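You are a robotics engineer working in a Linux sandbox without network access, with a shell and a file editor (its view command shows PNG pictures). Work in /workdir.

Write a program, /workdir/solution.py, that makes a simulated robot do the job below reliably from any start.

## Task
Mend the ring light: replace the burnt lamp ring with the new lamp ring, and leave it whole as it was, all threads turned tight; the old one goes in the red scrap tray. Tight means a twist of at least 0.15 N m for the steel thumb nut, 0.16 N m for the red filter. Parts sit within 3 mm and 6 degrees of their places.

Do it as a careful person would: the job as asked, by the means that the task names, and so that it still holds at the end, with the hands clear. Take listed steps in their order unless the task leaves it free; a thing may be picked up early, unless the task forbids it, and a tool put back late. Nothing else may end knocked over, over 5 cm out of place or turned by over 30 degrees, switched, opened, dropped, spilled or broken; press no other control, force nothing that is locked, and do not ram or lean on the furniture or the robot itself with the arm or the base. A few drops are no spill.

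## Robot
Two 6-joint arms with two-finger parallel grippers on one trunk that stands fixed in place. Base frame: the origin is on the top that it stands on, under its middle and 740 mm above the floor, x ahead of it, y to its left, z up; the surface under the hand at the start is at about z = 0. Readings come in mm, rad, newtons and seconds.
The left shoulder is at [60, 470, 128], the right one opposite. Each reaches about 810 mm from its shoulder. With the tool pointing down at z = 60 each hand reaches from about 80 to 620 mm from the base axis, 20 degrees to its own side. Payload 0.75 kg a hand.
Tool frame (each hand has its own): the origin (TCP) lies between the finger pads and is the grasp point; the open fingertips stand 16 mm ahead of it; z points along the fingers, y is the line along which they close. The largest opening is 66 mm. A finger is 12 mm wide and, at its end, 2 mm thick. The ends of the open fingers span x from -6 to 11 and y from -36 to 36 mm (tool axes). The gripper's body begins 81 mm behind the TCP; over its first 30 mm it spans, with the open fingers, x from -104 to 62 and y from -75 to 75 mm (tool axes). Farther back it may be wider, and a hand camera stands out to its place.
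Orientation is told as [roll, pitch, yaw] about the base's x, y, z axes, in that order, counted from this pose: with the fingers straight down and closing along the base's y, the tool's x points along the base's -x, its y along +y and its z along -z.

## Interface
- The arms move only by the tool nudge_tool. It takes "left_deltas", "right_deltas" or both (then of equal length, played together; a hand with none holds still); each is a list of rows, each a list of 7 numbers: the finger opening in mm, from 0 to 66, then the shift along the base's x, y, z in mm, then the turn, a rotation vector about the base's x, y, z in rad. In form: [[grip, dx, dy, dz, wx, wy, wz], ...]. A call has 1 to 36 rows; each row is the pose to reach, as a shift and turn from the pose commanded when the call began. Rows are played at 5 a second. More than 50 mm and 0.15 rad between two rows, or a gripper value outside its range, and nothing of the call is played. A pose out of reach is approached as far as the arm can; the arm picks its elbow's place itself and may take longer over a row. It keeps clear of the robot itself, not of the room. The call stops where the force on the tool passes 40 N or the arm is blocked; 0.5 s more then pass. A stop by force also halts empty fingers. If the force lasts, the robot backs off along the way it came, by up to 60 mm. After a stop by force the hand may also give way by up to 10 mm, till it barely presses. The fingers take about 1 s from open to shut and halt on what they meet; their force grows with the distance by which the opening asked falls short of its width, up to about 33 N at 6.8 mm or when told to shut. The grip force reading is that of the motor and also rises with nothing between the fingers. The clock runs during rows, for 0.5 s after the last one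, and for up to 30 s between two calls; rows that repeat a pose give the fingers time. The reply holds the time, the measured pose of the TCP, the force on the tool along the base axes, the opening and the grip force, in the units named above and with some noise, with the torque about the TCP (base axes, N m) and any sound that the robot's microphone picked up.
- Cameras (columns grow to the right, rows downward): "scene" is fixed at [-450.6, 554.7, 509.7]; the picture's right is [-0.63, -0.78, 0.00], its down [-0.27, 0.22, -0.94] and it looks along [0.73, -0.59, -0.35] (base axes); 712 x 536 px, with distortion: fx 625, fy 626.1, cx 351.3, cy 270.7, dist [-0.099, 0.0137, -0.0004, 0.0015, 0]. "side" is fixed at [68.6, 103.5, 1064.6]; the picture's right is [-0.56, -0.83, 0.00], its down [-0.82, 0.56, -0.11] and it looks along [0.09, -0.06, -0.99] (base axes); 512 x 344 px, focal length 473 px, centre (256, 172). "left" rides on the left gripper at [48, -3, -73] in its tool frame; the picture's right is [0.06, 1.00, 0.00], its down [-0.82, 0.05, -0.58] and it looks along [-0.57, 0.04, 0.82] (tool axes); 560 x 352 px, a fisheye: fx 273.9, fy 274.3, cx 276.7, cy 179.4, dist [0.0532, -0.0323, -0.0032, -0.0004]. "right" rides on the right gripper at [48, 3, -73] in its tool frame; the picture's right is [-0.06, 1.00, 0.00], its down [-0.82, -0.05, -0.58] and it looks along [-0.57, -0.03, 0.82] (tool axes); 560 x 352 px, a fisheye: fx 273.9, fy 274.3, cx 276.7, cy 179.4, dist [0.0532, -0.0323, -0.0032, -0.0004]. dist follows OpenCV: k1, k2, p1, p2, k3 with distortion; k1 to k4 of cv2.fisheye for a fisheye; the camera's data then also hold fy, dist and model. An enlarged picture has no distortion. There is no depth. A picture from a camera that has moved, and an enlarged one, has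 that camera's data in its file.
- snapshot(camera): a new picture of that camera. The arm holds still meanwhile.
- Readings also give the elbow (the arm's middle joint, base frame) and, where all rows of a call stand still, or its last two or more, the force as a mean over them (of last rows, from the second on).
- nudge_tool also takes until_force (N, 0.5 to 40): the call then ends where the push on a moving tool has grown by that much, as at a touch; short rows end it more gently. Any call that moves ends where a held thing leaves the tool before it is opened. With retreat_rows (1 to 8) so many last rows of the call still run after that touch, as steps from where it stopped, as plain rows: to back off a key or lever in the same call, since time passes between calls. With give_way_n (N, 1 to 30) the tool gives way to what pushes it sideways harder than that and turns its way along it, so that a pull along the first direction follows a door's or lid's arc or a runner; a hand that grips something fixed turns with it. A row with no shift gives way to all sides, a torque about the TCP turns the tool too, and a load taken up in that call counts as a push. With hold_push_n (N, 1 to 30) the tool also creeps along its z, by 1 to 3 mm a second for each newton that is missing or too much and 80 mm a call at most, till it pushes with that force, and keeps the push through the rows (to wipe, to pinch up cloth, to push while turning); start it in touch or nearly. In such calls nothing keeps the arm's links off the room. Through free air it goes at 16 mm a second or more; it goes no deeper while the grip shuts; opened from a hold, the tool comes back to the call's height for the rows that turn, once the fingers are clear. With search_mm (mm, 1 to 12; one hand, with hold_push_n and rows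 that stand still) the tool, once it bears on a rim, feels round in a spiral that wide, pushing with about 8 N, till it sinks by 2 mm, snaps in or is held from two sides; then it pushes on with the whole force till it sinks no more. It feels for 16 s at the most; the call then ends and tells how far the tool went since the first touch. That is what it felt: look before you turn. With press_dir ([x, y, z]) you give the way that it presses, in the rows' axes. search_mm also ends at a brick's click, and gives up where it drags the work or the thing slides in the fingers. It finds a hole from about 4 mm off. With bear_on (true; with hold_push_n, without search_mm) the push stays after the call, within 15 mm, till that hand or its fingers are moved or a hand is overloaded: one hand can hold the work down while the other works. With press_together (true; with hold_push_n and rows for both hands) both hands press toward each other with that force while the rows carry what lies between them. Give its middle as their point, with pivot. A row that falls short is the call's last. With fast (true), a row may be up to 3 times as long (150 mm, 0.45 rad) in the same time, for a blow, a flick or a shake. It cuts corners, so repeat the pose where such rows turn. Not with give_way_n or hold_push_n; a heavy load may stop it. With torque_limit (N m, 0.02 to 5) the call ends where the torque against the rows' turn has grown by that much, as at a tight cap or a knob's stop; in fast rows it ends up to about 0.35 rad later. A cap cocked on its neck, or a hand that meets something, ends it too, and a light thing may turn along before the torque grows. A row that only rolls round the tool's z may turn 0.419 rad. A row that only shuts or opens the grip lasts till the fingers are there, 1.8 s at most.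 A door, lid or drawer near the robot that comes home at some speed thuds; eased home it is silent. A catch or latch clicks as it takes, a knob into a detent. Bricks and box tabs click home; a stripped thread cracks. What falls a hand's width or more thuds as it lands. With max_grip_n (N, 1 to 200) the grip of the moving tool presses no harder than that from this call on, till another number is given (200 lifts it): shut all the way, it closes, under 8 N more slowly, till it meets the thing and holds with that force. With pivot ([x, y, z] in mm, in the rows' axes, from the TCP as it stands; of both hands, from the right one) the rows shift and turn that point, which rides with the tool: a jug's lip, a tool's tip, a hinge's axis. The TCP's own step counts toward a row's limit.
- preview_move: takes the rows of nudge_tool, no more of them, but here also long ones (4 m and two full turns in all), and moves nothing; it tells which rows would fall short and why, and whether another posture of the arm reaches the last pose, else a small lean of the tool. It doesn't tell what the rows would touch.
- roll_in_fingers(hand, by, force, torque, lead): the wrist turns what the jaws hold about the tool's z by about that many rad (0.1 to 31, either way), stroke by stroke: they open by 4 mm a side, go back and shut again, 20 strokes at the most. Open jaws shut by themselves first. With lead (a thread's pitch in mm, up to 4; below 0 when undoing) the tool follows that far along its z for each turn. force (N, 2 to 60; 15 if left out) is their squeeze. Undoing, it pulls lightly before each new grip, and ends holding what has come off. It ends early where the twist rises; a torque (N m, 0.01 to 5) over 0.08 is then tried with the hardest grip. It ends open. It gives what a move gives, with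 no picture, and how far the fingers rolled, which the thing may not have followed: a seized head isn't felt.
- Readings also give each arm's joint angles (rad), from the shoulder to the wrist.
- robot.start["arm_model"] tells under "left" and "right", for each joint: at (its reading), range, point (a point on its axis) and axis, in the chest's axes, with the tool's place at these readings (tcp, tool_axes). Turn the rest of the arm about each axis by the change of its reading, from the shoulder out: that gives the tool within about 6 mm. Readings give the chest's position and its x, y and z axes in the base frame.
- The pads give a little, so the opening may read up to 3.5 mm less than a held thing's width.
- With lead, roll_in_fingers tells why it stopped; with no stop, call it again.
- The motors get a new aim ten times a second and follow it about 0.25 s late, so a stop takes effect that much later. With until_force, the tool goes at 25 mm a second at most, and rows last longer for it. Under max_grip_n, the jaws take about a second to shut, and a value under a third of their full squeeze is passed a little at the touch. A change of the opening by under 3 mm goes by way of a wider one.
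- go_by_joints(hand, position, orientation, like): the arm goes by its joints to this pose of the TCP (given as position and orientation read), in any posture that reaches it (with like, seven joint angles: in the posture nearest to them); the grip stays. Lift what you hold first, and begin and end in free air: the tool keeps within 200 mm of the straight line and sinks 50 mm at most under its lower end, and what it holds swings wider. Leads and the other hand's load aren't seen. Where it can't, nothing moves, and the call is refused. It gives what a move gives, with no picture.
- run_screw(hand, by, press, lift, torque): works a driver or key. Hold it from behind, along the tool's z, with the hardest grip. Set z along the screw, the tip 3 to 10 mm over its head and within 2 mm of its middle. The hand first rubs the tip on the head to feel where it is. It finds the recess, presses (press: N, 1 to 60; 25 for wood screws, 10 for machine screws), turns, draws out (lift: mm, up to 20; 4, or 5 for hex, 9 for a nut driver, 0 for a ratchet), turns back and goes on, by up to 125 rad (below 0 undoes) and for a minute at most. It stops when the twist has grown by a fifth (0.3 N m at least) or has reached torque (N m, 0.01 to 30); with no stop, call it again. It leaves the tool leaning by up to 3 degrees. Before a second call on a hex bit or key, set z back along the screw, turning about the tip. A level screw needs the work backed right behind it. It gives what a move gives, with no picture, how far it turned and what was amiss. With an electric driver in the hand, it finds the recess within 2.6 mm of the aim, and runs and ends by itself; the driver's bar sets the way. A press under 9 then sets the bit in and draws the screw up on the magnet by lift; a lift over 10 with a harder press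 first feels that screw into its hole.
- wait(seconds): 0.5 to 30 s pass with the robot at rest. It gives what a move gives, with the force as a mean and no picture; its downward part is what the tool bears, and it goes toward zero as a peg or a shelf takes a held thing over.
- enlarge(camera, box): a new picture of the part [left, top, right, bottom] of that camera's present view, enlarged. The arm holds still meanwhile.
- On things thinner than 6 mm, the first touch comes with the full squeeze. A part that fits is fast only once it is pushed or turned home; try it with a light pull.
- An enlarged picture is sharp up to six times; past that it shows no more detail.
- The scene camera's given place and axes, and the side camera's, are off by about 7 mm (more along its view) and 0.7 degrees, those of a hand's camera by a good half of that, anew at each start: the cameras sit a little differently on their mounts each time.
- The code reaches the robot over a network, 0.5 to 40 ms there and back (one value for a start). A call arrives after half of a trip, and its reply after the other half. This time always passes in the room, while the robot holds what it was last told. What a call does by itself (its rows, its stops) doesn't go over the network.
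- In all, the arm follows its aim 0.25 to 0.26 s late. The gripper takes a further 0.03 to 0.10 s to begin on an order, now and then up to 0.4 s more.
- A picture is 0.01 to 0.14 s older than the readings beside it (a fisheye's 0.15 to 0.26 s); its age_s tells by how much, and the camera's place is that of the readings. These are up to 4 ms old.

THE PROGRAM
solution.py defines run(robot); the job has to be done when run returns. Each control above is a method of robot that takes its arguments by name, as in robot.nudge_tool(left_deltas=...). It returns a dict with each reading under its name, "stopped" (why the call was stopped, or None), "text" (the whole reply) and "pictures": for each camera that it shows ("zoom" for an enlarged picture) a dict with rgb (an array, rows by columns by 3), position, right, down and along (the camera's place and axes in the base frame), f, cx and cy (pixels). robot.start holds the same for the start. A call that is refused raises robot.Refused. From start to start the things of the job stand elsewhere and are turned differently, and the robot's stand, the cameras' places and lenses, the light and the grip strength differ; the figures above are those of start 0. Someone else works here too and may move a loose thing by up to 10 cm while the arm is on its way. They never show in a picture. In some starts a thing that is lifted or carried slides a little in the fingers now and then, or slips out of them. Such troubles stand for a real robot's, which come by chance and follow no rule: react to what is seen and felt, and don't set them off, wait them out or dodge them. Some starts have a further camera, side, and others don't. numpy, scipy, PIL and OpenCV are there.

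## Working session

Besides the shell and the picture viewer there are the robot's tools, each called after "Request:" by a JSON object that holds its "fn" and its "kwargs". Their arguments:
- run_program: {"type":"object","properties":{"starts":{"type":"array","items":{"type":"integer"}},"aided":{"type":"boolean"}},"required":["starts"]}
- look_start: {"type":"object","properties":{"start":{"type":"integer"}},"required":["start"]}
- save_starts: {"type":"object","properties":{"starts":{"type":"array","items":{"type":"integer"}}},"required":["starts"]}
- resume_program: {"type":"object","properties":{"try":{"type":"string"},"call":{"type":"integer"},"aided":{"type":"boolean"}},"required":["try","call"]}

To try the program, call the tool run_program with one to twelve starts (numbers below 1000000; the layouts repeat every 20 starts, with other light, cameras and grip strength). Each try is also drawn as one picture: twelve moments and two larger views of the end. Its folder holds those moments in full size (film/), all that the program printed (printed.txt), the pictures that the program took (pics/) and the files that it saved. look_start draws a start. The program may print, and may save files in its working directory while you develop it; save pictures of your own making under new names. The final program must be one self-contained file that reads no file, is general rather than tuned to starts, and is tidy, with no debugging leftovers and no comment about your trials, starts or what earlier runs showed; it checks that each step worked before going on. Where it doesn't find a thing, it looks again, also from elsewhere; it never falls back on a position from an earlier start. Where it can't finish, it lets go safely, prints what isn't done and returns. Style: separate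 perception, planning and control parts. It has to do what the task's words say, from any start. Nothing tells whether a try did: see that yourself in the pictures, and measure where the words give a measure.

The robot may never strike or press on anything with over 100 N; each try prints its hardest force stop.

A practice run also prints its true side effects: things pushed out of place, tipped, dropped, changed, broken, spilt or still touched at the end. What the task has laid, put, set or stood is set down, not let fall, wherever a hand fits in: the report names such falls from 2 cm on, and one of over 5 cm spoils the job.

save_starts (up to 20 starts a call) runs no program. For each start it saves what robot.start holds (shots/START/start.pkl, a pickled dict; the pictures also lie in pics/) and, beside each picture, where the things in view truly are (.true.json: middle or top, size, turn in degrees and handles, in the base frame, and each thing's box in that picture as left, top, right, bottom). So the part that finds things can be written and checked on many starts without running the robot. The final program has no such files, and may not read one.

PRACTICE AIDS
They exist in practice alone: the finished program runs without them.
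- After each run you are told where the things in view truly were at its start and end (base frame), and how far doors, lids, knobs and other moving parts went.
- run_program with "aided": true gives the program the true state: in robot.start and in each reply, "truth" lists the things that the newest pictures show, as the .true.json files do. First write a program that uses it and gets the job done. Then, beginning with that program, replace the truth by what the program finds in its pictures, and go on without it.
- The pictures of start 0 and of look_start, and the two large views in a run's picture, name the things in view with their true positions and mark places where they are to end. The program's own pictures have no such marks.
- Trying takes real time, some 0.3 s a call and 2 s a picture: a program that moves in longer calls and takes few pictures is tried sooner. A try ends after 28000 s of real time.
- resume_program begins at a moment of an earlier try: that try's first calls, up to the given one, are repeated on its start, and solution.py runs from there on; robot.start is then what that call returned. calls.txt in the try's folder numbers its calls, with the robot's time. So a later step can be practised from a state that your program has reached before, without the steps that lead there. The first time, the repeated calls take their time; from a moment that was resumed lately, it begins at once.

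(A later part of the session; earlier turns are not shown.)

```bash
cd /workdir; cat src/bb_parts.py; sed -n 312,330p src/f_job.py; cat dev/e13.py dev/ed.py dev/dbg.py
```

```text
@lru_cache(maxsize=None)
def gripper_points(opening):
    """Points that fill the gripper, in sheets at rising heights above the fingertips."""
    inner = opening / 2
    sheets = [(h - 8, -2.5 - 0.36 * h, 9 + 0.27 * h, inner, inner + min(2 + 0.43 * h, 30))
              for h in range(8, 100, 8)]
    sheets += [(h, 30, 64, 0, 30) for h in (84, 98, 112)]
    sheets += [(h, *box) for h in (95, 111) for box in ((-37, 37, 0, 77), (-104, -30, 0, 50))]
    sheets += [(h, -104, 80, 0, 77) for h in (128, 150)] + [(h, -50, 50, 0, 50) for h in (185, 220, 255)]
    return np.array([(x, side * y, TIP - h) for h, x0, x1, y0, y1 in sheets for side in (1, -1)
                     for x in np.linspace(x0, x1, 2 + int((x1 - x0) / 8))
                     for y in np.linspace(y0, y1, 2 + int((y1 - y0) / 8))])


# The robot's own mast, in the base frame.
MAST = [Round(56, 0, 62), Round(37, 0, 104), Round(26, 0, 150, (-7, 0)), Round(30, 0, 500, (-28, 0))]

# The ring light, with its origin on the table under the barrel and its posts along y.
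POST_Y = 43.0
BARREL_TOP = 126.0
STUD_TOP = 130.0
LEAD = 1.0 / (2 * math.pi)      # the threads' advance for each radian
PLATE = (44.3, 59.4, 8.0)       # the base plate's half widths and its height
FRAME = [block(*PLATE[:2], 0, PLATE[2]), block(22.1, 22.1, 7, 57, weight=0.5, foot=False),
         block(19.7, 35.6, 7, 34.6, weight=0.5, foot=False), lozenge(57, 62),
         Round(12.3, 62, 123.7, weight=0.7, foot=False), Round(10.7, 123.7, 125.8, bore=8.8, foot=False)]
FRAME += [Round(5.9, 62, 109, (0, y), foot=False) for y in (-POST_Y, POST_Y)]
FRAME += [Round(2.9, 109, 128, (0, y), foot=False) for y in (-POST_Y, POST_Y)]
FRAME += [Round(4.15, 7, 8.5, (x, y), foot=False) for x in (-33.1, 33.1) for y in (-48.1, 48.1)]

# The scrap tray, with its long sides along y.
TRAY_INSIDE = (45.0, 55.0)
TRAY_FLOOR = 4.0

# A thumb nut: the height of its head's middle, and the ways (tilt, yaw) in which it can lie still.
NUT_MIDDLE = 10.3
NUT_WAYS = [(0.0, 0.0), (math.pi, 0.0)]
NUT_WAYS += [(tilt, k * math.pi / 12) for tilt in (math.pi / 4, math.pi / 2) for k in range(24)]


def tipped(tilt):
    """The pose of a nut that is tipped about x and touches the table, with its head over the origin."""
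    height = max(radius * math.sin(tilt) + (NUT_MIDDLE - z) * math.cos(tilt)
                 for radius, z in ((7.3, 0), (11.5, 4.6), (11.5, 15), (10.9, 15.8)))
    return pose(turn([tilt, 0, 0]), UP * height) @ shift(0, 0, -NUT_MIDDLE)


def tipped_solids(tilt):
    """A nut as it looks from close by, with its hub and its ridges."""
    return [Moved(solid, tipped(tilt)) for solid in
            (Knurled(11.3, 4.6, 15.6, bore=4, weight=0.7), Round(7.3, 0, 4.6, bore=4))]


@dataclass(eq=False)
class Thing:
    """A part of the light, or the tray. Its origin is the middle of its underside."""

    name: str
    kind: str               # "ring", "clamp", "nut", "filter" or "tray"
    colour: str
    width: float            # along its x, between the faces that the fingers hold
    height: float
    hold: float = 0.0       # the height of the fingertips above its underside when it is held
    seat: tuple = None      # its place in the light's frame
    bore: float = 0.0       # the radius of the hole in its top
    thread: float = 0.0     # the lift at which its thread begins
    lift: float = 0.0       # how far above its seat it sits while it is on the light
    place: np.ndarray = None    # its pose while it lies loose
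    lost_at: np.ndarray = None  # where it was last known to be, while its place is not known
    askew: bool = False         # whether it may lie, or sit in the fingers, any way up
    tilt: float = 0.0           # how far a nut lies tipped over; its place stays upright beneath it
    belief: np.ndarray = 0.0    # the evidence so far for each way that a nut can lie
    cornered: bool = False      # whether it lies so awkwardly that it is taken just as it comes

    @property
    def threaded(self):
        return self.thread > 0

    @property
    def round(self):
        """Whether all its sides count as the same."""
        return self.kind in ("ring", "nut", "filter") and (math.sin(self.tilt) < 0.3 or self.cornered)

    @property
    def axis(self):
        """The way that its top faces while it lies loose."""
        return (self.place @ tipped(self.tilt))[:3, 2]

    @property
    def entry(self):
        """The lift at which it comes free of the barrel or the studs."""
        return (STUD_TOP if self.kind in ("clamp", "nut") else BARREL_TOP) - self.seat[2]

    def solids(self, x=0.0, y=0.0, z=0.0, foot=True, clamp_weight=1.0):
        """Its shape, with its origin at x, y, z. The edge of its foot is hidden if it sits on a part."""
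        top = z + self.height
        if self.kind == "clamp":
            bores = [(0, 0, self.bore), (0, POST_Y, 4.4), (0, -POST_Y, 4.4)]
            return [lozenge(z, top, bores=bores, weight=clamp_weight)]
        if self.kind == "tray":
            return [block(*np.add(TRAY_INSIDE, 4.5), z, top)]
        if self.kind == "nut":
            return [Round(11.5, z + 5.2, top - 0.8, (x, y), weight=0.5),
                    Round(10.9, top - 0.8, top, (x, y), self.bore, foot=False)]
        return [Round(self.width / 2, z, top, (x, y), self.bore, foot=foot)]

    def screens(self, T):
        """The convex pieces with which it hides things when it is at T. A wide bore hides nothing."""
        if self.bore < 10:
            return screens(self.solids(), T)
        cuts = [(x, y, 0, 0.92 * self.bore - 1) for x, y in circle((0, 0), 1, 8)[0]]
        return [np.r_[self.solids()[0].planes, [cut]] @ inv(T) for cut in cuts]

    def grasp(self, spinning=False, lean=0.0):
        """Its pose in the frame of a tool that holds it mid-pad, or on its axis to spin it.

        A leaning tool has its camera's side raised, away from what stands close by.
        """
        fingertips = pose(turn([0, -lean, 0]), (2.8 - 2.1 * (spinning or np.sign(lean)), 0, TIP))
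        return fingertips @ pose(DOWN @ turn(UP * math.pi / 2), (0, 0, self.hold))

    def grasps(self):
        """The ways to hold it as it lies, from the best one on."""
        def pinch(height, side, lean, x=3):
            return (pose(turn([0, -lean, 0]), (x, 0, TIP - 5))
                    @ pose(DOWN @ turn(UP * side * math.pi / 2), (0, 0, height)))

        backward = (-0.45, -0.65) * self.cornered
        if self.cornered and self.kind == "nut":
            return [pinch(11.5, -1, lean, 3 + 5 * lean) for lean in (0.0, 0.3, 0.45, 0.6, *backward)]
        if not self.tilt:
            return [self.grasp(lean=lean) for lean in (0.0, 0.26, 0.4, 0.52, *backward)]
        middle = max(apply(tipped(self.tilt), UP * NUT_MIDDLE)[2], 9)
        return [pinch(middle, side, lean) for side in (1, -1) for lean in (0.6, 0.3, 0.0)[::side]]

    def tip_up(self, grip):
        """Turns a tipped nut toward upright, by leaning the tool that holds it over to its camera's side.

        Returns the grip that sets it down so.
        """
        held = grip @ tipped(self.tilt)
        if grip[0, 1] > 0:
            self.tilt = max(self.tilt - tilt_of(grip) - 0.78, 0.05)
        return held @ inv(tipped(self.tilt))


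def list_parts():
    """The light's parts from the bottom up."""
    return [Thing("burnt lamp ring", "ring", "brown", 51.4, 12, 4, (0, 0, 62), 13.4),
            Thing("reflector ring", "ring", "gold", 51.4, 12, 3.5, (0, 0, 76), 15.3),
            Thing("diffuser ring", "ring", "white", 51.4, 10, 3, (0, 0, 88), 13.4),
            Thing("polariser ring", "ring", "blue", 51.4, 10, 3, (0, 0, 98), 13.4),
            Thing("lamp clamp", "clamp", "black", 52, 8, 2.5, (0, 0, 109), 13.8),
            Thing("left thumb nut", "nut", "steel", 22.8, 15.8, 3, (0, POST_Y, 117), 4.0, 6.1),
            Thing("right thumb nut", "nut", "steel", 22.8, 15.8, 3, (0, -POST_Y, 117), 4.0, 6.1),
            Thing("red filter", "filter", "red", 34.7, 14.1, 3, (0, 0, 117), 0.0, 2.0)]


def light_solids(mounted):
    """The light with these parts on it. The clamp has play on the studs, so its edges tell little."""
    return FRAME + [solid for part in mounted for solid in
                    part.solids(*(part.seat + UP * part.lift), foot=False, clamp_weight=0.15)]


                self.park(holder, {holder if part.tilt else hand, holder})
            if part.place is None:
                self.search(part)
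            room = self.bench.room(part)
            able = [h for h in (hand, self.other(hand)) if plan_grasp(h, room, part, part.place, 0)]
            if not able:
                self.look_round(part)
                if part.cornered:
                    raise Trouble(f"no hand can get at the {part.name}")
                part.cornered = True
                continue
            grasp = self.pick_up(able[0], part)
            if grasp and not part.tilt and tilt_of(grasp.grip) < 0.15 and not able[0].holds_well():
                self.lower_to(able[0], grasp.place)
        raise Trouble(f"the {part.name} could not be picked up")

    def lower_to(self, hand, place):
        """Lowers the load until it stands at a place. False if it meets something on the way."""
        part = hand.load
def main(robot):
    j=Job(robot); b=j.bench; j.attempt(j.survey); dice=np.random.default_rng(int(abs(robot.start['left_position'][0]*10+robot.start['right_position'][1])))
    nut=b.parts[5+dice.integers(2)]; j.attempt(j.dismantle,nut); hand=j.hand_at_light(nut); todo=[0]
    low=lambda:[t for t in truth('steel thumb nut') if t[0][2]<40]
    def step(part):
        j.fetch(hand,part)
        if todo[0]:
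            kind=todo[0]; todo[0]=0; room=b.room(); ghost=replace(nut,cornered=True)
            for n in range(20000):
                if n==6000: kind='light'
                a=heading(dice.uniform(0,6.3))
                p={'light':b.light[:3,3]+a*dice.uniform(45,85),'mast':b.mast[:3,3]+a*dice.uniform(68,90),'far':b.light[:3,3]+a*dice.uniform(100,300),'tray':b.tray.place[:3,3]+a*dice.uniform(20,50),'high':b.light[:3,3]+a*dice.uniform(60,90)}[kind]; p[2]=b.level(p)
                if kind=='far' and j.nearest(p).spare_reach(p+UP*62)>0 or room.distance(p+UP*12)<9: continue
                g=plan_grasp(hand,room,ghost,standing(p),j.cross_yaw(hand),margin=5)
                if g: break
            j.travel(hand,at_height(g.tool,HOVER),4); hand.move(shift(0,0,60 if kind=='high' else 12)@g.tool,pace=8)
            hand.jaws(36); hand.rise(90); hand.jaws(0); hand.picture(); say('DROPPED at',p,kind); print('dropped',kind,CALLS[0],low()); j.check_grip(hand,hand.picture())
        j.park(hand,{hand}); say('STATE',nut.tilt,truth('steel thumb nut')); print('recovered',CALLS[0],low())
    for k in ('light',dice.choice(['mast','far','tray']),'high','high'): todo[0]=str(k); j.attempt(step,nut)
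def run(robot): debug(main,robot)
def sub(f,a,b):
    s=open(f).read(); assert s.count(a)==1,(f,a,s.count(a)); open(f,'w').write(s.replace(a,b))
def between(f,a,b,new):
    s=open(f).read(); i=s.index(a); j=s.index(b,i) if b else len(s); open(f,'w').write(s[:i]+new+s[j:])
H='src/e_hand.py'; J='src/f_job.py'; P='src/dd_plan.py'; B='src/bb_parts.py'; F='src/d_find.py'; V='src/c_vision.py'; D='dev/dbg.py'; G='src/a_geometry.py'; S='src/b_shapes.py'


# ---------------- debugging hooks (development only)
import os, pickle, traceback, functools, time
np.set_printoptions(precision=1,suppress=True,linewidth=190)
TXT=open('log.txt','w'); LAST={'t':0}; LOG=[]; DEPTH=[0]; CALLS=[0]
def say(*a): print('%4d %4.0f'%(CALLS[0],LAST['t']),' '*DEPTH[0],*a,file=TXT,flush=True)
def truth(name): return [(t.get('centre'),t['yaw'],t.get('tilt')) for t in LAST.get('truth',[]) if t['name']==name]
def tname(p): return 'steel thumb nut' if p.kind=='nut' else {'new lamp ring':'lamp ring'}.get(p.name,p.name)
class Spy:
    def __init__(s,r): s.r=r; s.start=r.start; s.Refused=r.Refused; LAST.update(r.start)
    def __getattr__(s,n):
        def f(**k):
            r=getattr(s.r,n)(**k); CALLS[0]+=1; LAST.update(r)
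            if r.get('stopped'): say('STOPPED',r['stopped'][:90],r['left_contact_force'],r['right_contact_force'],r['left_position'],r['right_position'])
            for l in r['text'].split('\n'):
                if l and not l.startswith(('t:','left_','right_','chest','stopped','stops so far')) and n not in('enlarge','snapshot') and 'joints allow' not in l: say('TEXT',l[:260])
            return r
        return f
def brief(a):
    if isinstance(a,Grasp): return brief(a.tool)+'/lean %.2f'%tilt_of(a.grip)
    if isinstance(a,set): a=list(a)
    if isinstance(a,Thing): return a.name
    if isinstance(a,Hand): return a.side
    if isinstance(a,np.ndarray) and a.shape==(4,4): return '%s/%.0f'%(a[:3,3],np.degrees(yaw_of(a)))
    if isinstance(a,Fit): return 'fit%.2f'%a.score
    if isinstance(a,(list,tuple)): return '['+' '.join(map(brief,a))+']'
    if isinstance(a,View): return 'view'
    if isinstance(a,float): return '%.2f'%a
    return str(a)
def trace(cls,name,after=None,head=True):
    f=getattr(cls,name)
    def g(self,*a,**k):
        if head: say('>',name,*map(brief,a)); DEPTH[0]+=1
        try: r=f(self,*a,**k)
        except Trouble as e:
            if head: DEPTH[0]-=1
            if not getattr(e,'told',0): say('!',name,e); e.told=1
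            raise
        except Exception as e:
            if head: DEPTH[0]-=1
            if not getattr(e,'told',0): say('!! EXC',traceback.format_exc()[-1200:]); print('EXC',repr(e)); e.told=1
            raise
        if head: DEPTH[0]-=1
        if after: after(self,r,*a,**k)
        return r
    setattr(cls,name,g)
def state(h): return '%s yaw %.0f w %.1f F %s tw %.2f'%(h.position,np.degrees(yaw_of(h.tool)),h.width,h.force,h.twist_felt())
for n in 'survey seek_light calibrate search pick_up fetch park scrap approach unscrew take_off set_on screw_down put_on clear_hands locate verify inspect find_on_light turn_over clear_away'.split():
    if hasattr(Job,n): trace(Job,n)
def _pic(h,v,close=True,about=None):
    v.n=CALLS[0]; LOG.append(dict(n=v.n,side=h.side,f=v.focal,c=v.centre,model=v.model,dist=v.dist,cam=v.camera,M=h.calibration.mount,width=h.width,table=v.table,load=h.load and h.load.name,grip=h.grip,truth=LAST.get('truth'),light=JOB[0].bench.light,mounted=[p.name for p in JOB[0].bench.mounted]))
    LAST['cam']=v.camera; LAST['view']=v
trace(Hand,'picture',_pic,False)
_add=Calibration.add_sighting
def _a(c,q,fit,place):
    g=gap(inv(c.tool(q)@c.mount)@place,fit.T,c.PIVOT); _add(c,q,fit,place); LOG[-1]['T']=fit.T; say('sight %.2f'%fit.score,g*[57,57,57,1,1,1])
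Calibration.add_sighting=_a
trace(Job,'check_grip',lambda j,r,h,v:say('grip',gap(h.load.grasp(),h.grip,(0,0,h.load.hold))*[57,57,57,1,1,1],'w',h.width,'at',(h.tool@h.grip)[:3,3],truth(tname(h.load)) or ''),False)
trace(Job,'find',lambda j,r,h,v,t:say('find',t.name,brief(r),'tilt %.2f'%t.tilt if t.askew else '',truth(tname(t)) or ''),False)
_fw=fit_ways
def fit_ways(v,p):
    e,pl=_fw(v,p); k=e.argmax(); LOG[-1]['spot']=p; say('  ways',p[:2].round(),'e%.0f'%e[k],'t%.1f'%NUT_WAYS[k][0],brief(pl.get(k))); return e,pl
trace(Job,'travel',lambda j,r,h,g,*a:say('travel',h.side,brief(g),h.miss(g)[0],'lean %.2f'%tilt_of(g) if tilt_of(g)>.1 else ''),False)
trace(Job,'lower_to',lambda j,r,h,g:say('lower_to',brief(g),r),False)
trace(Hand,'settle',lambda h,r,g,w=.6,**k:w<1.3 and say('settle',w,r,h.miss(g)[0]),False)
TW=[]; DRV=[]
_play=Hand.play
def _p(h,steps):
    m0=h.motors.copy(); sag=h.sag-2*h.LOADING*(h.arm.lever(steps[-1][0])-200); _play(h,steps); DRV.append((CALLS[0],h.side,m0,np.array([s[0] for s in steps[-3:]]),len(steps),sag,h.motors.copy(),bool(h.load),h.force.copy()))
Hand.play=_p
def padx(h):
    b=JOB[0].bench; p=min(b.parts[5:],key=lambda p:apart(h.tool,b.seat(p))); return (inv(h.tool)@b.seat(p))[0,3]
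def onl(p): return [(t[0][2],t[1],t[2]) for t in truth(tname(p)) if t[0][2]>60 and (p.kind!='nut' or (t[0][1]>min(u[0][1] for u in truth('lamp clamp') or [t]))==(p.seat[1]>0))] or ''
_fol=find_on_light
def find_on_light(v,p,*a):
    r=_fol(v,p,*a); say('lift',p.name,brief(r),onl(p),' '.join(TW)); TW.clear(); LOG[-1]['part']=(p.name,p.lift,r); return r
trace(Job,'tighten',lambda j,r,h,p,y:(say('tighten',r,' '.join(TW),onl(p)),TW.clear()),False)
trace(Hand,'roll',lambda h,r,a,o,**k:o==0 and (TW.append('%.2f/%.0f'%(h.twist_felt(),padx(h))) if 0<a<.31 else say('roll %.2f'%a,state(h))),False)
trace(Job,'wind_back',lambda j,r,h,p,a:(say('back %.1f'%apart(h.tool,j.bench.seat(p)),'count %.2f'%p.lift,' '.join(TW)),TW.clear()),False)
trace(Hand,'jaws',lambda h,r,o:TW and TW.append('open/%.0f'%padx(h)),False)
trace(Hand,'touch_down',lambda h,r,g:say('touch',r,'%.1f'%-h.miss(g)[0][2],h.force),False)
trace(Hand,'pulls_free',lambda h,r,z:(r or h.force[2]>-11) and say('pull',r,'%.1f'%(h.position[2]-z),h.force),False)
trace(Hand,'move',lambda h,r,*g,**k:k.get('learn',1) or say('push',h.miss(g[-1])[0],state(h)),False)
class _P(pickle.Pickler):
    def persistent_id(s,o):
        if isinstance(o,Spy): return 'robot'
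        if isinstance(o,type) and o.__module__==__name__: return o.__name__
def checkpoint(j):
    _P(open('ck_%d.pkl'%CALLS[0],'wb')).dump(j)
def restore(path,robot):
    class U(pickle.Unpickler):
        def persistent_load(s,n): return robot if n=='robot' else globals()[n]
    j=U(open(path,'rb')).load(); JOB[0]=j; CALLS[0]=int(path.split('_')[-1][:-4]); return j
def _ck(name):
    f=getattr(Job,name)
    def g(s,*a): checkpoint(s); return f(s,*a)
    setattr(Job,name,g)
for n in('dismantle','discard','put_on','locate'):
    if hasattr(Job,n): _ck(n)
JOB=[None]; _init=Job.__init__
def _i(s,r): JOB[0]=s; _init(s,r)
Job.__init__=_i
_run=run
def debug(main,robot):
    t=time.process_time()
    try: main(Spy(robot))
    except Exception as e: say(repr(e) if isinstance(e,Trouble) else traceback.format_exc()[-1500:]); print('CRASH',repr(e))
    finally:
        say('cpu',time.process_time()-t); pickle.dump(LOG,open('log.pkl','wb')); pickle.dump(DRV,open('drv.pkl','wb'))
        try:
            H=JOB[0].bench.room().heights; cv2.imwrite('map.png',cv2.resize(np.uint8(np.clip((H>0)*60+H*1.3,0,255))[::-1,::-1],None,fx=2,fy=2))
        except Exception as e: say(e)
```

```bash
cd /workdir; cat src/e_hand.py; ls runs | tail -30; cat dev/t73.py dev/lib.py dev/pics.py
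```

```text
# ======================================================================================
# Control: one hand
# ======================================================================================

class Hand:
    """Moves one hand to true poses, allowing for its joints' sag, friction and play.

    The robot takes rows as steps from the pose that it was last told, so that pose is kept
    here as the aim. It lies off the reading by the sag, and ahead of it by the stiction.
    """

    STICTION = np.radians([0.18, 0.2, 0.46, 0.19, 0.22, 0.11])  # a joint trails its aim by this
    PLAY = np.radians([0.1, 0.05, 0.05, 0.14, 0.06, 0.07])      # a link trails its motor by this
    SLIGHT = np.radians([0.02, 0.05, 0.05, 0.06, 0.06, 0.1])    # not worth a move
    LOADING = np.radians([0, 0.0014, 0, 0, 0, 0])   # more stiction for each mm of the arm's lever
    CLOSE_UP = [137, 0, 417, 280]

    def __init__(self, robot, side):
        self.robot, self.side = robot, side
        self.arm = Kinematics(robot.start, side)
        self.motors, self.slack, self.sag = None, np.zeros(6), np.zeros(6)
        self.opening, self.load, self.grip, self.table = WIDEST, None, None, None
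        self.read(robot.start)
        self.lens = View(robot.start["pictures"][side])
        mount = inv(self.reading) @ self.lens.camera
        self.calibration, self.aim = Calibration(self.arm, mount), self.reading

    def call(self, control, **arguments):
        try:
            return getattr(self.robot, control)(**arguments)
        except self.robot.Refused as refusal:
            raise Trouble(f"the robot refused: {refusal}") from None

    def read(self, reply):
        """Takes in the readings of a reply."""
        def get(name):
            return np.array(reply[f"{self.side}_{name}"], float)

        R = Rotation.from_euler("xyz", get("orientation")).as_matrix() @ DOWN
        self.reading = pose(R, get("position"))
        motors = self.arm.inverse(self.reading, get("joint angles")[Kinematics.JOINTS])
        if self.motors is not None:
            self.slack = np.clip(self.slack - (motors - self.motors), -self.PLAY, self.PLAY)
        self.motors, self.stopped = motors, reply.get("stopped")
        self.width, self.force, self.moment = float(get("width")), get("contact_force"), get("moment")

    @property
    def joints(self):
        return self.motors + self.slack

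    @property
    def tool(self):
        return self.calibration.tool(self.joints)

    @property
    def position(self):
        return self.tool[:3, 3]

    @property
    def camera(self):
        return self.tool @ self.calibration.mount

    @property
    def shoulder(self):
        return self.arm.shoulder + self.calibration.x[12:]

    def spare_reach(self, p):
        """How much farther the arm could stretch with the tool pointing down at p."""
        return self.arm.span - np.linalg.norm(p + UP * self.arm.hand_length - self.shoulder, axis=-1)

    def stretch(self, T):
        """The way from the shoulder to the wrist, with the tool at T."""
        return apply(T, (0, 0, -self.arm.hand_length)) - self.shoulder

    def attains(self, T):
        """Whether a pose is within reach, not too near the shoulder, and off the joints' stops."""
        if self.ceiling(T) < T[2, 3] or np.linalg.norm(self.stretch(T)[:2]) < 150:
            return False
        q, (low, high) = self.joints_for(T), self.arm.limits.T
        return q[4] > 0.3 and abs(q[5]) < 2.8 and ((low + 0.03 < q) & (q < high - 0.03)).all()

    def ceiling(self, T):
        """The greatest height that the tool reaches straight above T."""
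        x, y, z = self.stretch(T)
        return T[2, 3] - z + math.sqrt(max((self.arm.span - 4) ** 2 - x * x - y * y, 0))

    def drawn_in(self, T, spare=4):
        """The pose at the height of T that is nearest to it and within reach."""
        x, y, z = self.stretch(T)
        excess = max(0, 1 - math.sqrt((self.arm.span - spare) ** 2 - z * z) / math.hypot(x, y))
        return shift(-x * excess, -y * excess, 0) @ T

    def holds(self, part):
        return self.opening == 0 and abs(self.width - part.width) < (10 if part.cornered else 4)

    def holds_well(self):
        """Whether the load still sits deep and straight between the fingers."""
        x = gap(self.load.grasp(), self.grip, UP * self.load.hold)
        bite = self.load.height - self.load.hold + x[5]
        return not self.load.askew and bite > 2.5 and np.linalg.norm(x[:2]) < 0.15 and abs(x[4]) < 7

    def last_joint(self, p, yaws):
        """The last joint's angle with the tool pointing down at p, for each yaw."""
        return wrap(self.joints_for(pointing_down(p, 0))[5] - self.arm.clockwise[5] * np.asarray(yaws))

    def box_about(self, p):
        """The part of the camera's view that shows about 120 mm round a place."""
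        Q, size = apply(inv(self.camera), [p]), np.array(self.lens.rgb.shape[1::-1])
        half = int(np.clip(60 * self.lens.focal[0] / np.linalg.norm(Q), 47, 150))
        corner = np.clip(self.lens.project(Q)[0] - half, 0, size - 2 * half).astype(int)
        return np.r_[corner, corner + 2 * half].tolist()

    def picture(self, close=True, about=None):
        """A picture from the hand's camera: enlarged about the fingertips or a place, or its whole view."""
        if close:
            box = self.CLOSE_UP if about is None else self.box_about(about)
            view = View(self.call("enlarge", camera=self.side, box=box)["pictures"]["zoom"])
        else:
            view = View(self.call("snapshot", camera=self.side)["pictures"][self.side])
        if self.table is None and not close:
            self.table = table_colour(view)
        view.camera, view.table, view.joints = self.camera, self.table, self.joints
        view.fingers = [planes @ self.calibration.mount for planes in finger_hulls(self.width)]
        view.blockers = list(view.fingers)
        if self.load:
            view.blockers += self.load.screens(inv(self.calibration.mount) @ self.grip)
        return view

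    def fix_aim(self):
        """Makes the aim known, by sending the hand to where it is."""
        aim = self.reading
        angles = Rotation.from_matrix(aim[:3, :3] @ DOWN).as_euler("xyz")
        self.read(self.call("go_by_joints", hand=self.side, position=aim[:3, 3].tolist(),
                            orientation=angles.tolist()))
        self.aim = aim

    def stiction(self, q):
        return self.STICTION + self.LOADING * self.arm.lever(q)

    def aim_for(self, q):
        """The aim that holds the motors at q. The shoulder sags the more, the more it is loaded."""
        return self.arm.forward(q + self.sag - 2 * self.LOADING * (self.arm.lever(q) - 200))

    def play(self, steps):
        """Leads the aim through (motor angles, opening) steps, in as many calls as they need."""
        goals = [(self.aim_for(q), opening) for q, opening in steps]
        while goals:
            rows, T = [], self.aim
            while goals and len(rows) < 36:
                x, opening = gap(T, goals[0][0]), goals[0][1]
                only_rolls = np.linalg.norm(x[:2]) < 0.001 and np.linalg.norm(x[3:]) < 0.5
                swing = np.linalg.norm(x[:3]) / (0.41 if only_rolls else 0.145)
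                count = math.ceil(max(1, swing, np.linalg.norm(x[3:]) / 48))
                T = T @ twist(x / count) if count > 1 else goals.pop(0)[0]
                rows.append(np.r_[opening, (T - self.aim)[:3, 3], turn_vector((T @ inv(self.aim))[:3, :3])])
            reply = self.call("nudge_tool", **{f"{self.side}_deltas": np.array(rows).tolist()})
            self.read(reply)
            self.aim, self.opening = T, opening
            if "out of reach" in reply["text"]:
                self.aim = self.aim_for(self.motors)
            if self.stopped:
                self.aim = self.reading
                raise Trouble(self.stopped)

    def drive(self, path, learn=True):
        """Leads the links through closely spaced joint angles, and leaves the joints relaxed."""
        steps, links, ways = [], self.joints, np.zeros(6)
        for following in path:
            moving = abs(following - links) * math.sqrt(len(path)) > self.SLIGHT
            ways = np.where(moving, np.sign(following - links), ways)
            links = following
            motors = np.where(ways != 0, links + ways * self.PLAY, self.motors)
            steps.append((motors + ways * self.stiction(motors), self.opening))
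        self.play(steps + [steps[-1], (motors, self.opening)])
        if learn:
            self.sag += 0.4 * np.clip(motors - self.motors, -0.02, 0.02)

    def joints_for(self, goal):
        """The joint angles at a true pose, with the last joint within half a turn of its middle."""
        near = self.joints - self.arm.clockwise * wrap(yaw_of(goal) - yaw_of(self.tool))
        q = self.calibration.joints(goal, near)
        return np.r_[q[:5], wrap(q[5])]

    def move(self, *goals, pace=30.0, learn=True):
        """Straight moves through true poses, at most pace mm a row."""
        start, first, path = self.tool, self.joints, []
        for goal in goals:
            last, way = self.joints_for(goal), goal[:3, 3] - start[:3, 3]
            if np.linalg.norm(way) < 1 and abs(last - first).max() < 0.02 and goal is not goals[-1]:
                continue
            spin = wrap(yaw_of(goal) - yaw_of(start))
            lean = turn_vector((turn(UP * spin) @ start[:3, :3]).T @ goal[:3, :3])
            count = math.ceil(max(1, np.linalg.norm(way) / pace, abs(last - first).max() / 0.12))
            q = first
            for t in np.arange(1, count + 1) / count:
                R = turn(UP * spin * t) @ start[:3, :3] @ turn(lean * t)
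                q = self.calibration.joints(pose(R, start[:3, 3] + way * t), q)
                path.append(np.r_[q[:5], first[5] + (last[5] - first[5]) * t])
            start, first = goal, last
        self.drive(path, learn)

    def joint_step(self, way, spin=(0, 0, 0), free=(0, 1, 3, 4, 5)):
        """The change of the free joints that shifts the fingertips, and turns them as far as it can."""
        T, axes, points = self.arm.chain(self.joints + self.calibration.x[:6])
        J = np.r_[axes.T * 30, np.cross(axes, apply(T, (0, 0, TIP)) - points).T]
        change = np.zeros(6)
        change[list(free)] = np.linalg.lstsq(J[:, free], np.r_[np.multiply(spin, 30), way], rcond=None)[0]
        return change

    def miss(self, goal):
        """The shift of the fingertips and the turn that are missing to a true pose."""
        tool = self.tool
        return apply(goal, (0, 0, TIP)) - apply(tool, (0, 0, TIP)), turn_vector(goal[:3, :3] @ tool[:3, :3].T)

    def settle(self, goal, within=0.6, pace=30.0, tries=5):
        """Moves to a true pose. The last bit is left to the joints that stick the least."""
        for _ in range(tries):
            way, spin = self.miss(goal)
            high = abs(way[2]) > within + 1
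            if np.linalg.norm(way[:2]) < within and not high and np.linalg.norm(spin) < 0.012 * (within + 1):
                return True
            if np.linalg.norm(way) > 4 or np.linalg.norm(spin) > 0.012 * (within + 1):
                self.move(goal, pace=pace)
            else:
                self.drive([self.joints + self.joint_step(way * [1, 1, high], spin)])
        return False

    def touch_down(self, goal):
        """Lowers the load, the last bit step by step, until it bears. False if that is above the goal."""
        self.move(shift(0, 0, 5) @ goal, pace=5, learn=False)
        for height in range(3, -12, -2):
            if self.force[2] > 4.5 or self.miss(goal)[0][2] > 1.5:
                break
            self.move(shift(0, 0, height) @ goal, learn=False)
        return self.miss(goal)[0][2] > (-12 if self.load.askew else -5.5)

    def jaws(self, opening):
        self.play([(self.motors, min(opening, WIDEST))] * 2)

    def strain(self, push):
        """The motor angles that press down (above 0) or pull up by so many mm past the stiction."""
        change = self.joint_step((0, 0, -push), free=range(6))
        ways = np.sign(change) * (abs(change) > self.SLIGHT)
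        return self.motors + change + ways * self.stiction(self.motors)

    def roll(self, angle, opening, push=0.0, last_push=0.0):
        """Sets the jaws, then turns the hand clockwise about its own axis while it presses or pulls."""
        count = math.ceil(abs(angle) / 0.4)
        during, after = self.strain(push), self.strain(last_push)
        steps = [(self.motors, self.opening), (self.motors, opening)] if opening != self.opening else []
        steps += [(during, opening)] * (push != 0 and opening != self.opening)
        steps += [(during + self.arm.clockwise * angle * (i + 1) / count, opening) for i in range(count)]
        self.play(steps + [(after + self.arm.clockwise * angle, opening)] * 2)

    def pulls_free(self, height):
        """Goes on pulling at what is gripped. True if it follows, well above where the hand was."""
        for _ in range(4):
            if self.force[2] < -10 or self.position[2] > height + 7:
                break
            self.play([(self.strain(-5), 0)] * 3)
        return self.position[2] > height + 7

    def rise(self, height):
        self.move(at_height(self.tool, height), pace=12, learn=False)

    def twist_felt(self):
        """The torque with which the work resists a clockwise turn."""
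        return -float(self.moment @ self.reading[:3, 2])


033_start150
034_start151
034_start152
034_start153
034_start154
034_start155
034_start156
034_start157
034_start158
034_start159
034_start160
034_start161
034_start162
035_start151
035_start154
035_start156
035_start160
036_start156
037_start1
037_start10
037_start156
037_start158
037_start2
037_start3
037_start4
037_start5
037_start6
037_start7
037_start8
037_start9
import glob,re,os,sys
for r in sorted(glob.glob('runs/'+(sys.argv[1] if sys.argv[1:] else '0')+'*')):
    if not os.path.exists(r+'/log.txt'): continue
    L=open(r+'/log.txt').read().split('\n'); D=[i for i,l in enumerate(L) if 'DROPPED' in l]
    for i,e in zip(D,D[1:]+[len(L)]):
        S=L[i:e]; tr=[t for x in S for t in re.findall(r'\(\[[-\d., ]+\], [-\d.]+, \d+\)',x) if eval(t)[0][2]<100]
        ok=any('STATE' in x for x in S); last=[x for x in S if ' ! ' in x]
        print(r[5:],L[i].split('at')[1],tr[:1],'OK' if ok else 'FAIL '+(last[-1][12:70] if last else ''),tr[-1:] if not ok else '',len(S))
import pickle,sys,os
os.chdir('/workdir')
for f in sorted(os.listdir('src')):
    if f.endswith('.py'): exec(open('src/'+f).read())
np.set_printoptions(precision=2,suppress=True,linewidth=170)
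def mkview(l):
    v=View(dict(rgb=l['rgb'],f=l['f'][0],fy=l['f'][1],cx=l['c'][0],cy=l['c'][1],right=[1,0,0],down=[0,1,0],along=[0,0,1],position=[0,0,0],model=l.get('model'),dist=l.get('dist')))
    v.fingers=[p@l['M'] for p in finger_hulls(l['width'])]; return v
def draw(view,solids,T,blockers=(),im=None,col=(0,255,0),k=1):
    if im is None: im=cv2.resize(view.rgb[...,::-1],None,fx=k,fy=k)
    P=visible_edges(view,solids,T,blockers,1.5)[0]
    for u in view.project(apply(T,P)): cv2.circle(im,tuple(np.round((u+.5)*k-.5).astype(int)),0 if k==1 else 1,col,-1)
    return im
def grid(ims,cols,path='v/a.png',k=1):
    h=max(i.shape[0] for i in ims); w=max(i.shape[1] for i in ims); R=-(-len(ims)//cols); o=np.zeros((R*h,cols*w,3),np.uint8)
    for n,i in enumerate(ims): o[n//cols*h:n//cols*h+i.shape[0],n%cols*w:n%cols*w+i.shape[1]]=i
    cv2.imwrite(path,cv2.resize(o,None,fx=k,fy=k,interpolation=cv2.INTER_AREA))
sys.path.insert(0,'/workdir/dev'); import pics
def logview(l):
    l['rgb']=pics.rgb(l); v=mkview(l); v.camera=l['cam']; v.table=l['table']; v.blockers=list(v.fingers)
    if l['load']: v.blockers+=ALL[l['load']].screens(inv(l['M'])@l['grip'])
    return v
ALL={p.name:p for p in list_parts()}; ALL['new lamp ring']=replace(ALL['burnt lamp ring'],name='new lamp ring',colour='green')
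def restore(path):
    class U(pickle.Unpickler):
        def persistent_load(s,n): return None if n=='robot' else globals()[n]
    return U(open(path,'rb')).load()
def lastck(run):
    import glob; return restore(max(glob.glob(f'runs/{run}/ck_*.pkl'),key=lambda f:int(f.split('_')[-1][:-4])))
def mapim(room): H=room.heights; return cv2.resize(np.uint8(np.clip((H>0)*60+H*1.3,0,255))[::-1,::-1],None,fx=2,fy=2)[...,None].repeat(3,2)
import pickle,sys,os,glob,cv2,numpy as np
def load(run):
    run=glob.glob('/workdir/runs/%s*'%run)[0] if not os.path.isdir(run) else run
    L=pickle.load(open(run+'/log.pkl','rb')); F=sorted((f for f in glob.glob(run+'/pics/*.png') if not os.path.basename(f).startswith('000')),key=lambda f:int(os.path.basename(f).split('_')[0]))
    for l,f in zip(L,F[len(F)-len(L):] if len(F)>=len(L) else F): l['file']=f
    return L
def rgb(l): return cv2.imread(l['file'])[...,::-1]
if __name__=='__main__':
    L=load(sys.argv[1]); ns=[int(a) for a in sys.argv[3:]]; k=float(sys.argv[2])
    ims=[]
    for l in L:
        if l['n'] in ns:
            im=cv2.resize(cv2.imread(l['file']),None,fx=k,fy=k,interpolation=cv2.INTER_AREA); cv2.putText(im,str(l['n']),(3,14),0,.5,(0,255,255),1); ims.append(im)
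    cols=min(len(ims),max(1,int(1400/ims[0].shape[1]))); h=max(i.shape[0] for i in ims); w=max(i.shape[1] for i in ims); R=-(-len(ims)//cols); o=np.zeros((R*h,cols*w,3),np.uint8)
    for n,i in enumerate(ims): o[n//cols*h:n//cols*h+i.shape[0],n%cols*w:n%cols*w+i.shape[1]]=i
    cv2.imwrite('/workdir/v/a.png',o)
```

```bash
cd /workdir; cp -r src /tmp/src_bak10; python3 dev/t73.py 037 | cut -c1-220; echo; grep -n "DROPPED" runs/037_start4/log.txt; tail -n 70 runs/037_start4/log.txt | cut -c1-170
```

```text
037_start1  [242.1  -2.3   8. ] light ['([232.0, -22.0, 16.0], 26.0, 0)'] OK  190
037_start1  [184.8  65.3   0. ] light ['([180.0, 48.0, 8.0], 13.0, 0)'] OK  86
037_start1  [254.2 -34.8   0. ] high ['([243.0, -54.0, 8.0], -74.0, 0)'] OK  102
037_start1  [177.2  53.5   0. ] high ['([165.0, -1.0, 8.0], -70.0, 180)'] OK  104
037_start10  [271.7  88.3   0. ] light ['([280.0, 103.0, 8.0], -70.0, 0)'] OK  88
037_start10  [129.4  86.4   0. ] light ['([144.0, 97.0, 8.0], -65.0, 0)'] OK  406
037_start156  [178.3  29.    0. ] light ['([190.0, 37.0, 8.0], -13.0, 0)'] OK  102
037_start156  [ 206.9 -287.8    4. ] tray ['([208.0, -282.0, 12.0], 53.0, 0)'] FAIL ! search the right thumb nut was not found ['([208.0, -282.0, 12.0], 53.0, 0)'] 367
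037_start158  [140.1  64.1   0. ] light ['([131.0, 68.0, 8.0], 69.0, 0)'] OK  177
037_start158  [-33.8  78.3   0. ] mast ['([-45.0, 86.0, 8.0], 174.0, 0)'] FAIL ! search the right thumb nut was not found ['([-45.0, 86.0, 8.0], 174.0, 0)'] 306
037_start2  [371.5 -17.9   8. ] light ['([348.0, -16.0, 16.0], 135.0, 0)'] FAIL ! search the right thumb nut was not found ['([348.0, -16.0, 16.0], 135.0, 0)'] 452
037_start3  [247.2  45.8   0. ] light ['([237.0, 55.0, 8.0], -59.0, 0)'] OK  87
037_start3  [454.6   2.5   0. ] far ['([442.0, -1.0, 8.0], 49.0, 0)'] OK  99
037_start3  [370.3 104.4   0. ] high ['([417.0, 106.0, 8.0], 97.0, 180)'] OK  117
037_start3  [257.2  70.7   0. ] high ['([-323.0, 156.0, -728.0], 155.0, 90)'] FAIL  check_grip the left thumb nut is not in the fingers ['([-323.0, 156.0, -728.0], 155.0, 90)'] 235
037_start4  [208.4 129.9   0. ] light ['([196.0, 135.0, 12.0], -63.0, 90)'] OK  92
037_start4  [185.5  86.7   0. ] light ['([201.0, 83.0, 12.0], -90.0, 90)'] FAIL  check_grip the left thumb nut is not in the fingers ['([315.0, 235.0, 12.0], -179.0, 90)'] 380
037_start5  [261.8 156.4   0. ] light ['([263.0, 149.0, 9.0], -158.0, 12)'] FAIL  fetch no hand can get at the left thumb nut ['([263.0, 149.0, 9.0], -158.0, 12)'] 177
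037_start6  [183.2 114.8   0. ] light ['([190.0, 105.0, 8.0], 106.0, 0)'] OK  87
037_start6  [61.5 46.5  0. ] mast ['([71.0, 40.0, 11.0], -53.0, 44)'] OK  147
037_start6  [272.5 174.8   0. ] high ['([275.0, 197.0, 8.0], 85.0, 180)'] OK  285
037_start7  [360.9 110.4   0. ] light ['([381.0, 115.0, 11.0], 12.0, 44)'] OK  251
037_start7  [25.5 62.3  0. ] mast ['([38.0, 72.0, 11.0], 138.0, 50)'] FAIL  ! travel the right hand does not get to [270. -20. 290.] ['([38.0, 72.0, 11.0], 138.0, 50)'] 223
037_start8  [361.4  72.    0. ] light ['([359.0, 53.0, 8.0], 6.0, 0)'] FAIL  fetch the left thumb nut could not be picked up ['([359.0, 53.0, 8.0], 6.0, 0)'] 126
037_start9  [353.1 155.4   0. ] light ['([363.0, 152.0, 11.0], 128.0, 45)'] FAIL  fetch the right thumb nut could not be picked up ['([312.0, 233.0, 51.0], -113.0, 45)'] 593

97: 111  223  DROPPED at [208.4 129.9   0. ] light
189: 206  369  DROPPED at [185.5  86.7   0. ] light
 518  710     travel left [279.7 262.7 200. ]/-42 [ 0.6 -0.8  1.2] 
 520  710       ways [313. 233.] e74 t1.6 [315.2 233.1   0. ]/4
 520  710     find left thumb nut [314. 233.   0.]/1 tilt 1.57 [([315.0, 235.0, 12.0], -179.0, 90), ([260.0, 37.0, 125.0], -90.0, 0)]
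 521  714     travel left [311.4 277.6 200. ]/-88 [-1.2 -0.3  1.1] 
 523  714       ways [314. 233.] e74 t1.6 [312.3 231.3   0. ]/5
 523  714     find left thumb nut [312.3 231.3   0. ]/5 tilt 1.57 [([315.0, 235.0, 12.0], -179.0, 90), ([260.0, 37.0, 125.0], -90.0, 0)]
 524  719     travel left [268.2 229.6 200. ]/4 [-0.4  1.2  0.2] 
 526  719       ways [312. 231.] e43 t1.6 [314.3 233.2   0. ]/2
 526  719     find left thumb nut [314.3 233.2   0. ]/2 tilt 1.57 [([315.0, 235.0, 12.0], -179.0, 90), ([260.0, 37.0, 125.0], -90.0, 0)]
 526  719   > pick_up left left thumb nut
 527  725    travel left [314.1 236.2  62. ]/92 [ 2.2  0.2 -0.4] 
 530  726      ways [314. 233.] e26 t1.6 [314.3 231.5   0. ]/0
 530  726    find left thumb nut None tilt 1.57 [([315.0, 235.0, 12.0], -179.0, 90), ([260.0, 37.0, 125.0], -90.0, 0)]
 530  726    > search left thumb nut
 531  733     travel left [280.7 263.2 250. ]/-42 [-1.6 -0.6 -1. ] 
 533  733       ways [55. 23.] e0 t0.0 None
 534  733       ways [421. 218.] e7 t0.8 [427.9 195.9   0. ]/-27
 535  733       ways [ 51. -17.] e0 t0.0 None
 536  733       ways [509. 453.] e0 t0.0 None
 537  733       ways [435. 506.] e0 t0.0 None
 538  733       ways [314. 247.] e82 t1.6 [312.3 231.1   0. ]/3
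 539  733       ways [440. 478.] e0 t0.0 None
 540  733       ways [531. 456.] e0 t0.0 None
 541  733       ways [309. 237.] e83 t1.6 [312.2 231.2   0. ]/2
 542  733       ways [545. 459.] e0 t0.0 None
 543  733       ways [221. -34.] e0 t0.0 None
 544  733       ways [447. 450.] e0 t0.0 None
 544  733     find left thumb nut [312.2 231.2   0. ]/2 tilt 1.57 [([315.0, 235.0, 12.0], -179.0, 90), ([260.0, 37.0, 125.0], -90.0, 0)]
 545  742     travel left [278.9 261.4 200. ]/-42 [0.4 0.  1.5] 
 547  742       ways [312. 231.] e80 t1.6 [313.6 231.7   0. ]/2
 547  742     find left thumb nut [313.6 231.7   0. ]/2 tilt 1.57 [([315.0, 235.0, 12.0], -179.0, 90), ([260.0, 37.0, 125.0], -90.0, 0)]
 548  746     travel left [310.7 276.2 200. ]/-88 [ 0.4  0.8 -0.1] 
 550  746       ways [314. 232.] e73 t1.6 [313.2 232.7   0. ]/4
 550  746     find left thumb nut [312.  232.5   0. ]/-1 tilt 1.57 [([315.0, 235.0, 12.0], -179.0, 90), ([260.0, 37.0, 125.0], -90.0, 0)]
 551  752     travel left [267.3 228.4 200. ]/4 [-0.2  0.7  0.1] 
 553  752       ways [312. 233.] e37 t1.6 [312.1 231.8   0. ]/2
 553  752     find left thumb nut [312.1 231.8   0. ]/2 tilt 1.57 [([315.0, 235.0, 12.0], -179.0, 90), ([260.0, 37.0, 125.0], -90.0, 0)]
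 553  752   > pick_up left left thumb nut
 554  757    travel left [312.  234.8  62. ]/92 [ 1.5 -0.5  1.5] 
 557  758      ways [312. 232.] e27 t1.6 [313.9 231.    0. ]/0
 557  758    find left thumb nut None tilt 1.57 [([315.0, 235.0, 12.0], -179.0, 90), ([260.0, 37.0, 125.0], -90.0, 0)]
 557  758    > search left thumb nut
 558  765     travel left [278.8 262.  250. ]/-42 [ 1.5  1.  -1.1] 
 560  765       ways [ 42. -30.] e0 t0.0 None
 561  765       ways [438. 493.] e0 t0.0 None
 562  765       ways [531. 458.] e0 t0.0 None
 563  765       ways [283. 145.] e0 t0.0 None
 564  765       ways [484. 451.] e0 t0.0 None
 565  765       ways [49. 37.] e0 t0.0 None
 566  765       ways [56. 22.] e0 t0.0 None
 567  765       ways [313. 248.] e83 t1.6 [312.7 231.9   0. ]/3
 568  765       ways [446. 453.] e0 t0.0 None
 569  765       ways [440. 476.] e0 t0.0 None
 570  765       ways [340. 181.] e0 t0.0 None
 571  765       ways [230.  -4.] e34 t0.8 [223.4  29.8   0. ]/1
 571  765     find left thumb nut [312.7 231.9   0. ]/3 tilt 1.57 [([315.0, 235.0, 12.0], -179.0, 90), ([260.0, 37.0, 125.0], -90.0, 0)]
 572  774     travel left [279.3 262.1 200. ]/-42 [-0.3 -0.4  1. ] 
 574  774       ways [313. 232.] e82 t1.6 [312.6 231.1   0. ]/2
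 574  774     find left thumb nut [312.6 231.1   0. ]/2 tilt 1.57 [([315.0, 235.0, 12.0], -179.0, 90), ([260.0, 37.0, 125.0], -90.0, 0)]
 575  777     travel left [311.1 276.8 200. ]/-88 [-0.4  0.6 -0.1] 
 577  777       ways [313. 231.] e74 t1.6 [312.4 231.8   0. ]/4
 577  777     find left thumb nut [311.6 231.4   0. ]/0 tilt 1.57 [([315.0, 235.0, 12.0], -179.0, 90), ([260.0, 37.0, 125.0], -90.0, 0)]
 578  782     travel left [267.8 229.  200. ]/4 [-0.8  0.4  0.1] 
 580  782       ways [312. 231.] e34 t1.6 [312.8 231.6   0. ]/2
 580  782     find left thumb nut [312.8 231.6   0. ]/2 tilt 1.57 [([315.0, 235.0, 12.0], -179.0, 90), ([260.0, 37.0, 125.0], -90.0, 0)]
 580  782   > pick_up left left thumb nut
 581  788    travel left [312.7 234.5  62. ]/92 [ 1.2  0.7 -0.5] 
 584  789      ways [313. 232.] e25 t1.6 [313.5 230.5   0. ]/1
 584  789    find left thumb nut None tilt 1.57 [([315.0, 235.0, 12.0], -179.0, 90), ([260.0, 37.0, 125.0], -90.0, 0)]
 584  789    > search left thumb nut
```

```bash
cd /workdir; ls runs/037_start4/pics | tail -8; ls runs/037_start4 | head -30; sed -n 189,330p runs/037_start4/log.txt | grep -v "ways\|sight " | cut -c1-170
```

```text
627_left.json
627_left.png
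628_zoom.json
628_zoom.png
631_zoom.json
631_zoom.png
632_zoom.json
632_zoom.png
ck_114.pkl
ck_209.pkl
ck_34.pkl
log.txt
pics
printed.txt
solution.py
 206  369  DROPPED at [185.5  86.7   0. ] light
 207  369  ! check_grip the left thumb nut is not in the fingers
 207  369  > clear_hands
 209  372   push [-1.  -1.3  1.4] [178.1  85.6 168.6] yaw -180 w 14.0 F [-1.  -1.4  0.5] tw -0.02
 209  372  > locate left thumb nut
 210  377   travel left [256.6 121.1 170. ]/-90 [-0.4 -0.3  1.5] 
 212  378   lift left thumb nut None  
 212  378   > search left thumb nut
 213  382    travel left [163.  126.8 250. ]/-72 [ 1.9 -0.8  0.3] 
 226  382    find left thumb nut None tilt 0.00 [([201.0, 83.0, 12.0], -90.0, 90), ([260.0, 37.0, 125.0], -90.0, 0)]
 227  394    travel left [197.9 124.  250. ]/-118 [-2.2  0.2  1.5] 
 240  394    find left thumb nut None tilt 0.00 [([201.0, 83.0, 12.0], -90.0, 90), ([260.0, 37.0, 125.0], -90.0, 0)]
 241  407    travel left [136.6 103.8 250. ]/-26 [-0.   0.   0.5] 
 254  407    find left thumb nut None tilt 0.00 [([201.0, 83.0, 12.0], -90.0, 90), ([260.0, 37.0, 125.0], -90.0, 0)]
 255  418    travel left [200. 110. 290.]/-35 [-2.1  0.5 -1.4] 
 268  418    find left thumb nut None tilt 0.00 [([201.0, 83.0, 12.0], -90.0, 90), ([260.0, 37.0, 125.0], -90.0, 0)]
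 269  429    travel left [290. 210. 320.]/-0 [ 1.1  0.7 -0.7] 
 282  429    find left thumb nut [ 462.3 -240.2    0. ]/48 tilt 1.57 [([201.0, 83.0, 12.0], -90.0, 90), ([260.0, 37.0, 125.0], -90.0, 0)]
 284  441    travel right [ 346.7 -262.3  200. ]/29 [ 0.4 -1.3  0.9] 
 286  441    find left thumb nut None tilt 1.57 [([201.0, 83.0, 12.0], -90.0, 90), ([260.0, 37.0, 125.0], -90.0, 0)]
 287  445    travel right [ 346.7 -227.4  200. ]/-17 [ 1.5 -0.9 -0.4] 
 289  445    find left thumb nut None tilt 1.57 [([201.0, 83.0, 12.0], -90.0, 90), ([260.0, 37.0, 125.0], -90.0, 0)]
 290  450    travel right [ 346.7 -283.7  200. ]/75 [-0.9  0.8 -1.3] 
 292  450    find left thumb nut None tilt 1.57 [([201.0, 83.0, 12.0], -90.0, 90), ([260.0, 37.0, 125.0], -90.0, 0)]
 294  458    travel left [100. 220. 320.]/-0 [-0.6 -0.5 -1.1] 
 307  458    find left thumb nut None tilt 1.57 [([201.0, 83.0, 12.0], -90.0, 90), ([260.0, 37.0, 125.0], -90.0, 0)]
 308  470    travel left [270.  20. 290.]/-0 [ 5.2 -9.6 11.2] 
 321  470    find left thumb nut None tilt 1.57 [([201.0, 83.0, 12.0], -90.0, 90), ([260.0, 37.0, 125.0], -90.0, 0)]
 322  484    travel left [190.  60. 290.]/-150 [ 1.2 -0.5  2. ] 
 335  484    find left thumb nut None tilt 1.57 [([201.0, 83.0, 12.0], -90.0, 90), ([260.0, 37.0, 125.0], -90.0, 0)]
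 336  494    travel left [ 20. 200. 300.]/-120 [2.3 0.5 2.2] 
```

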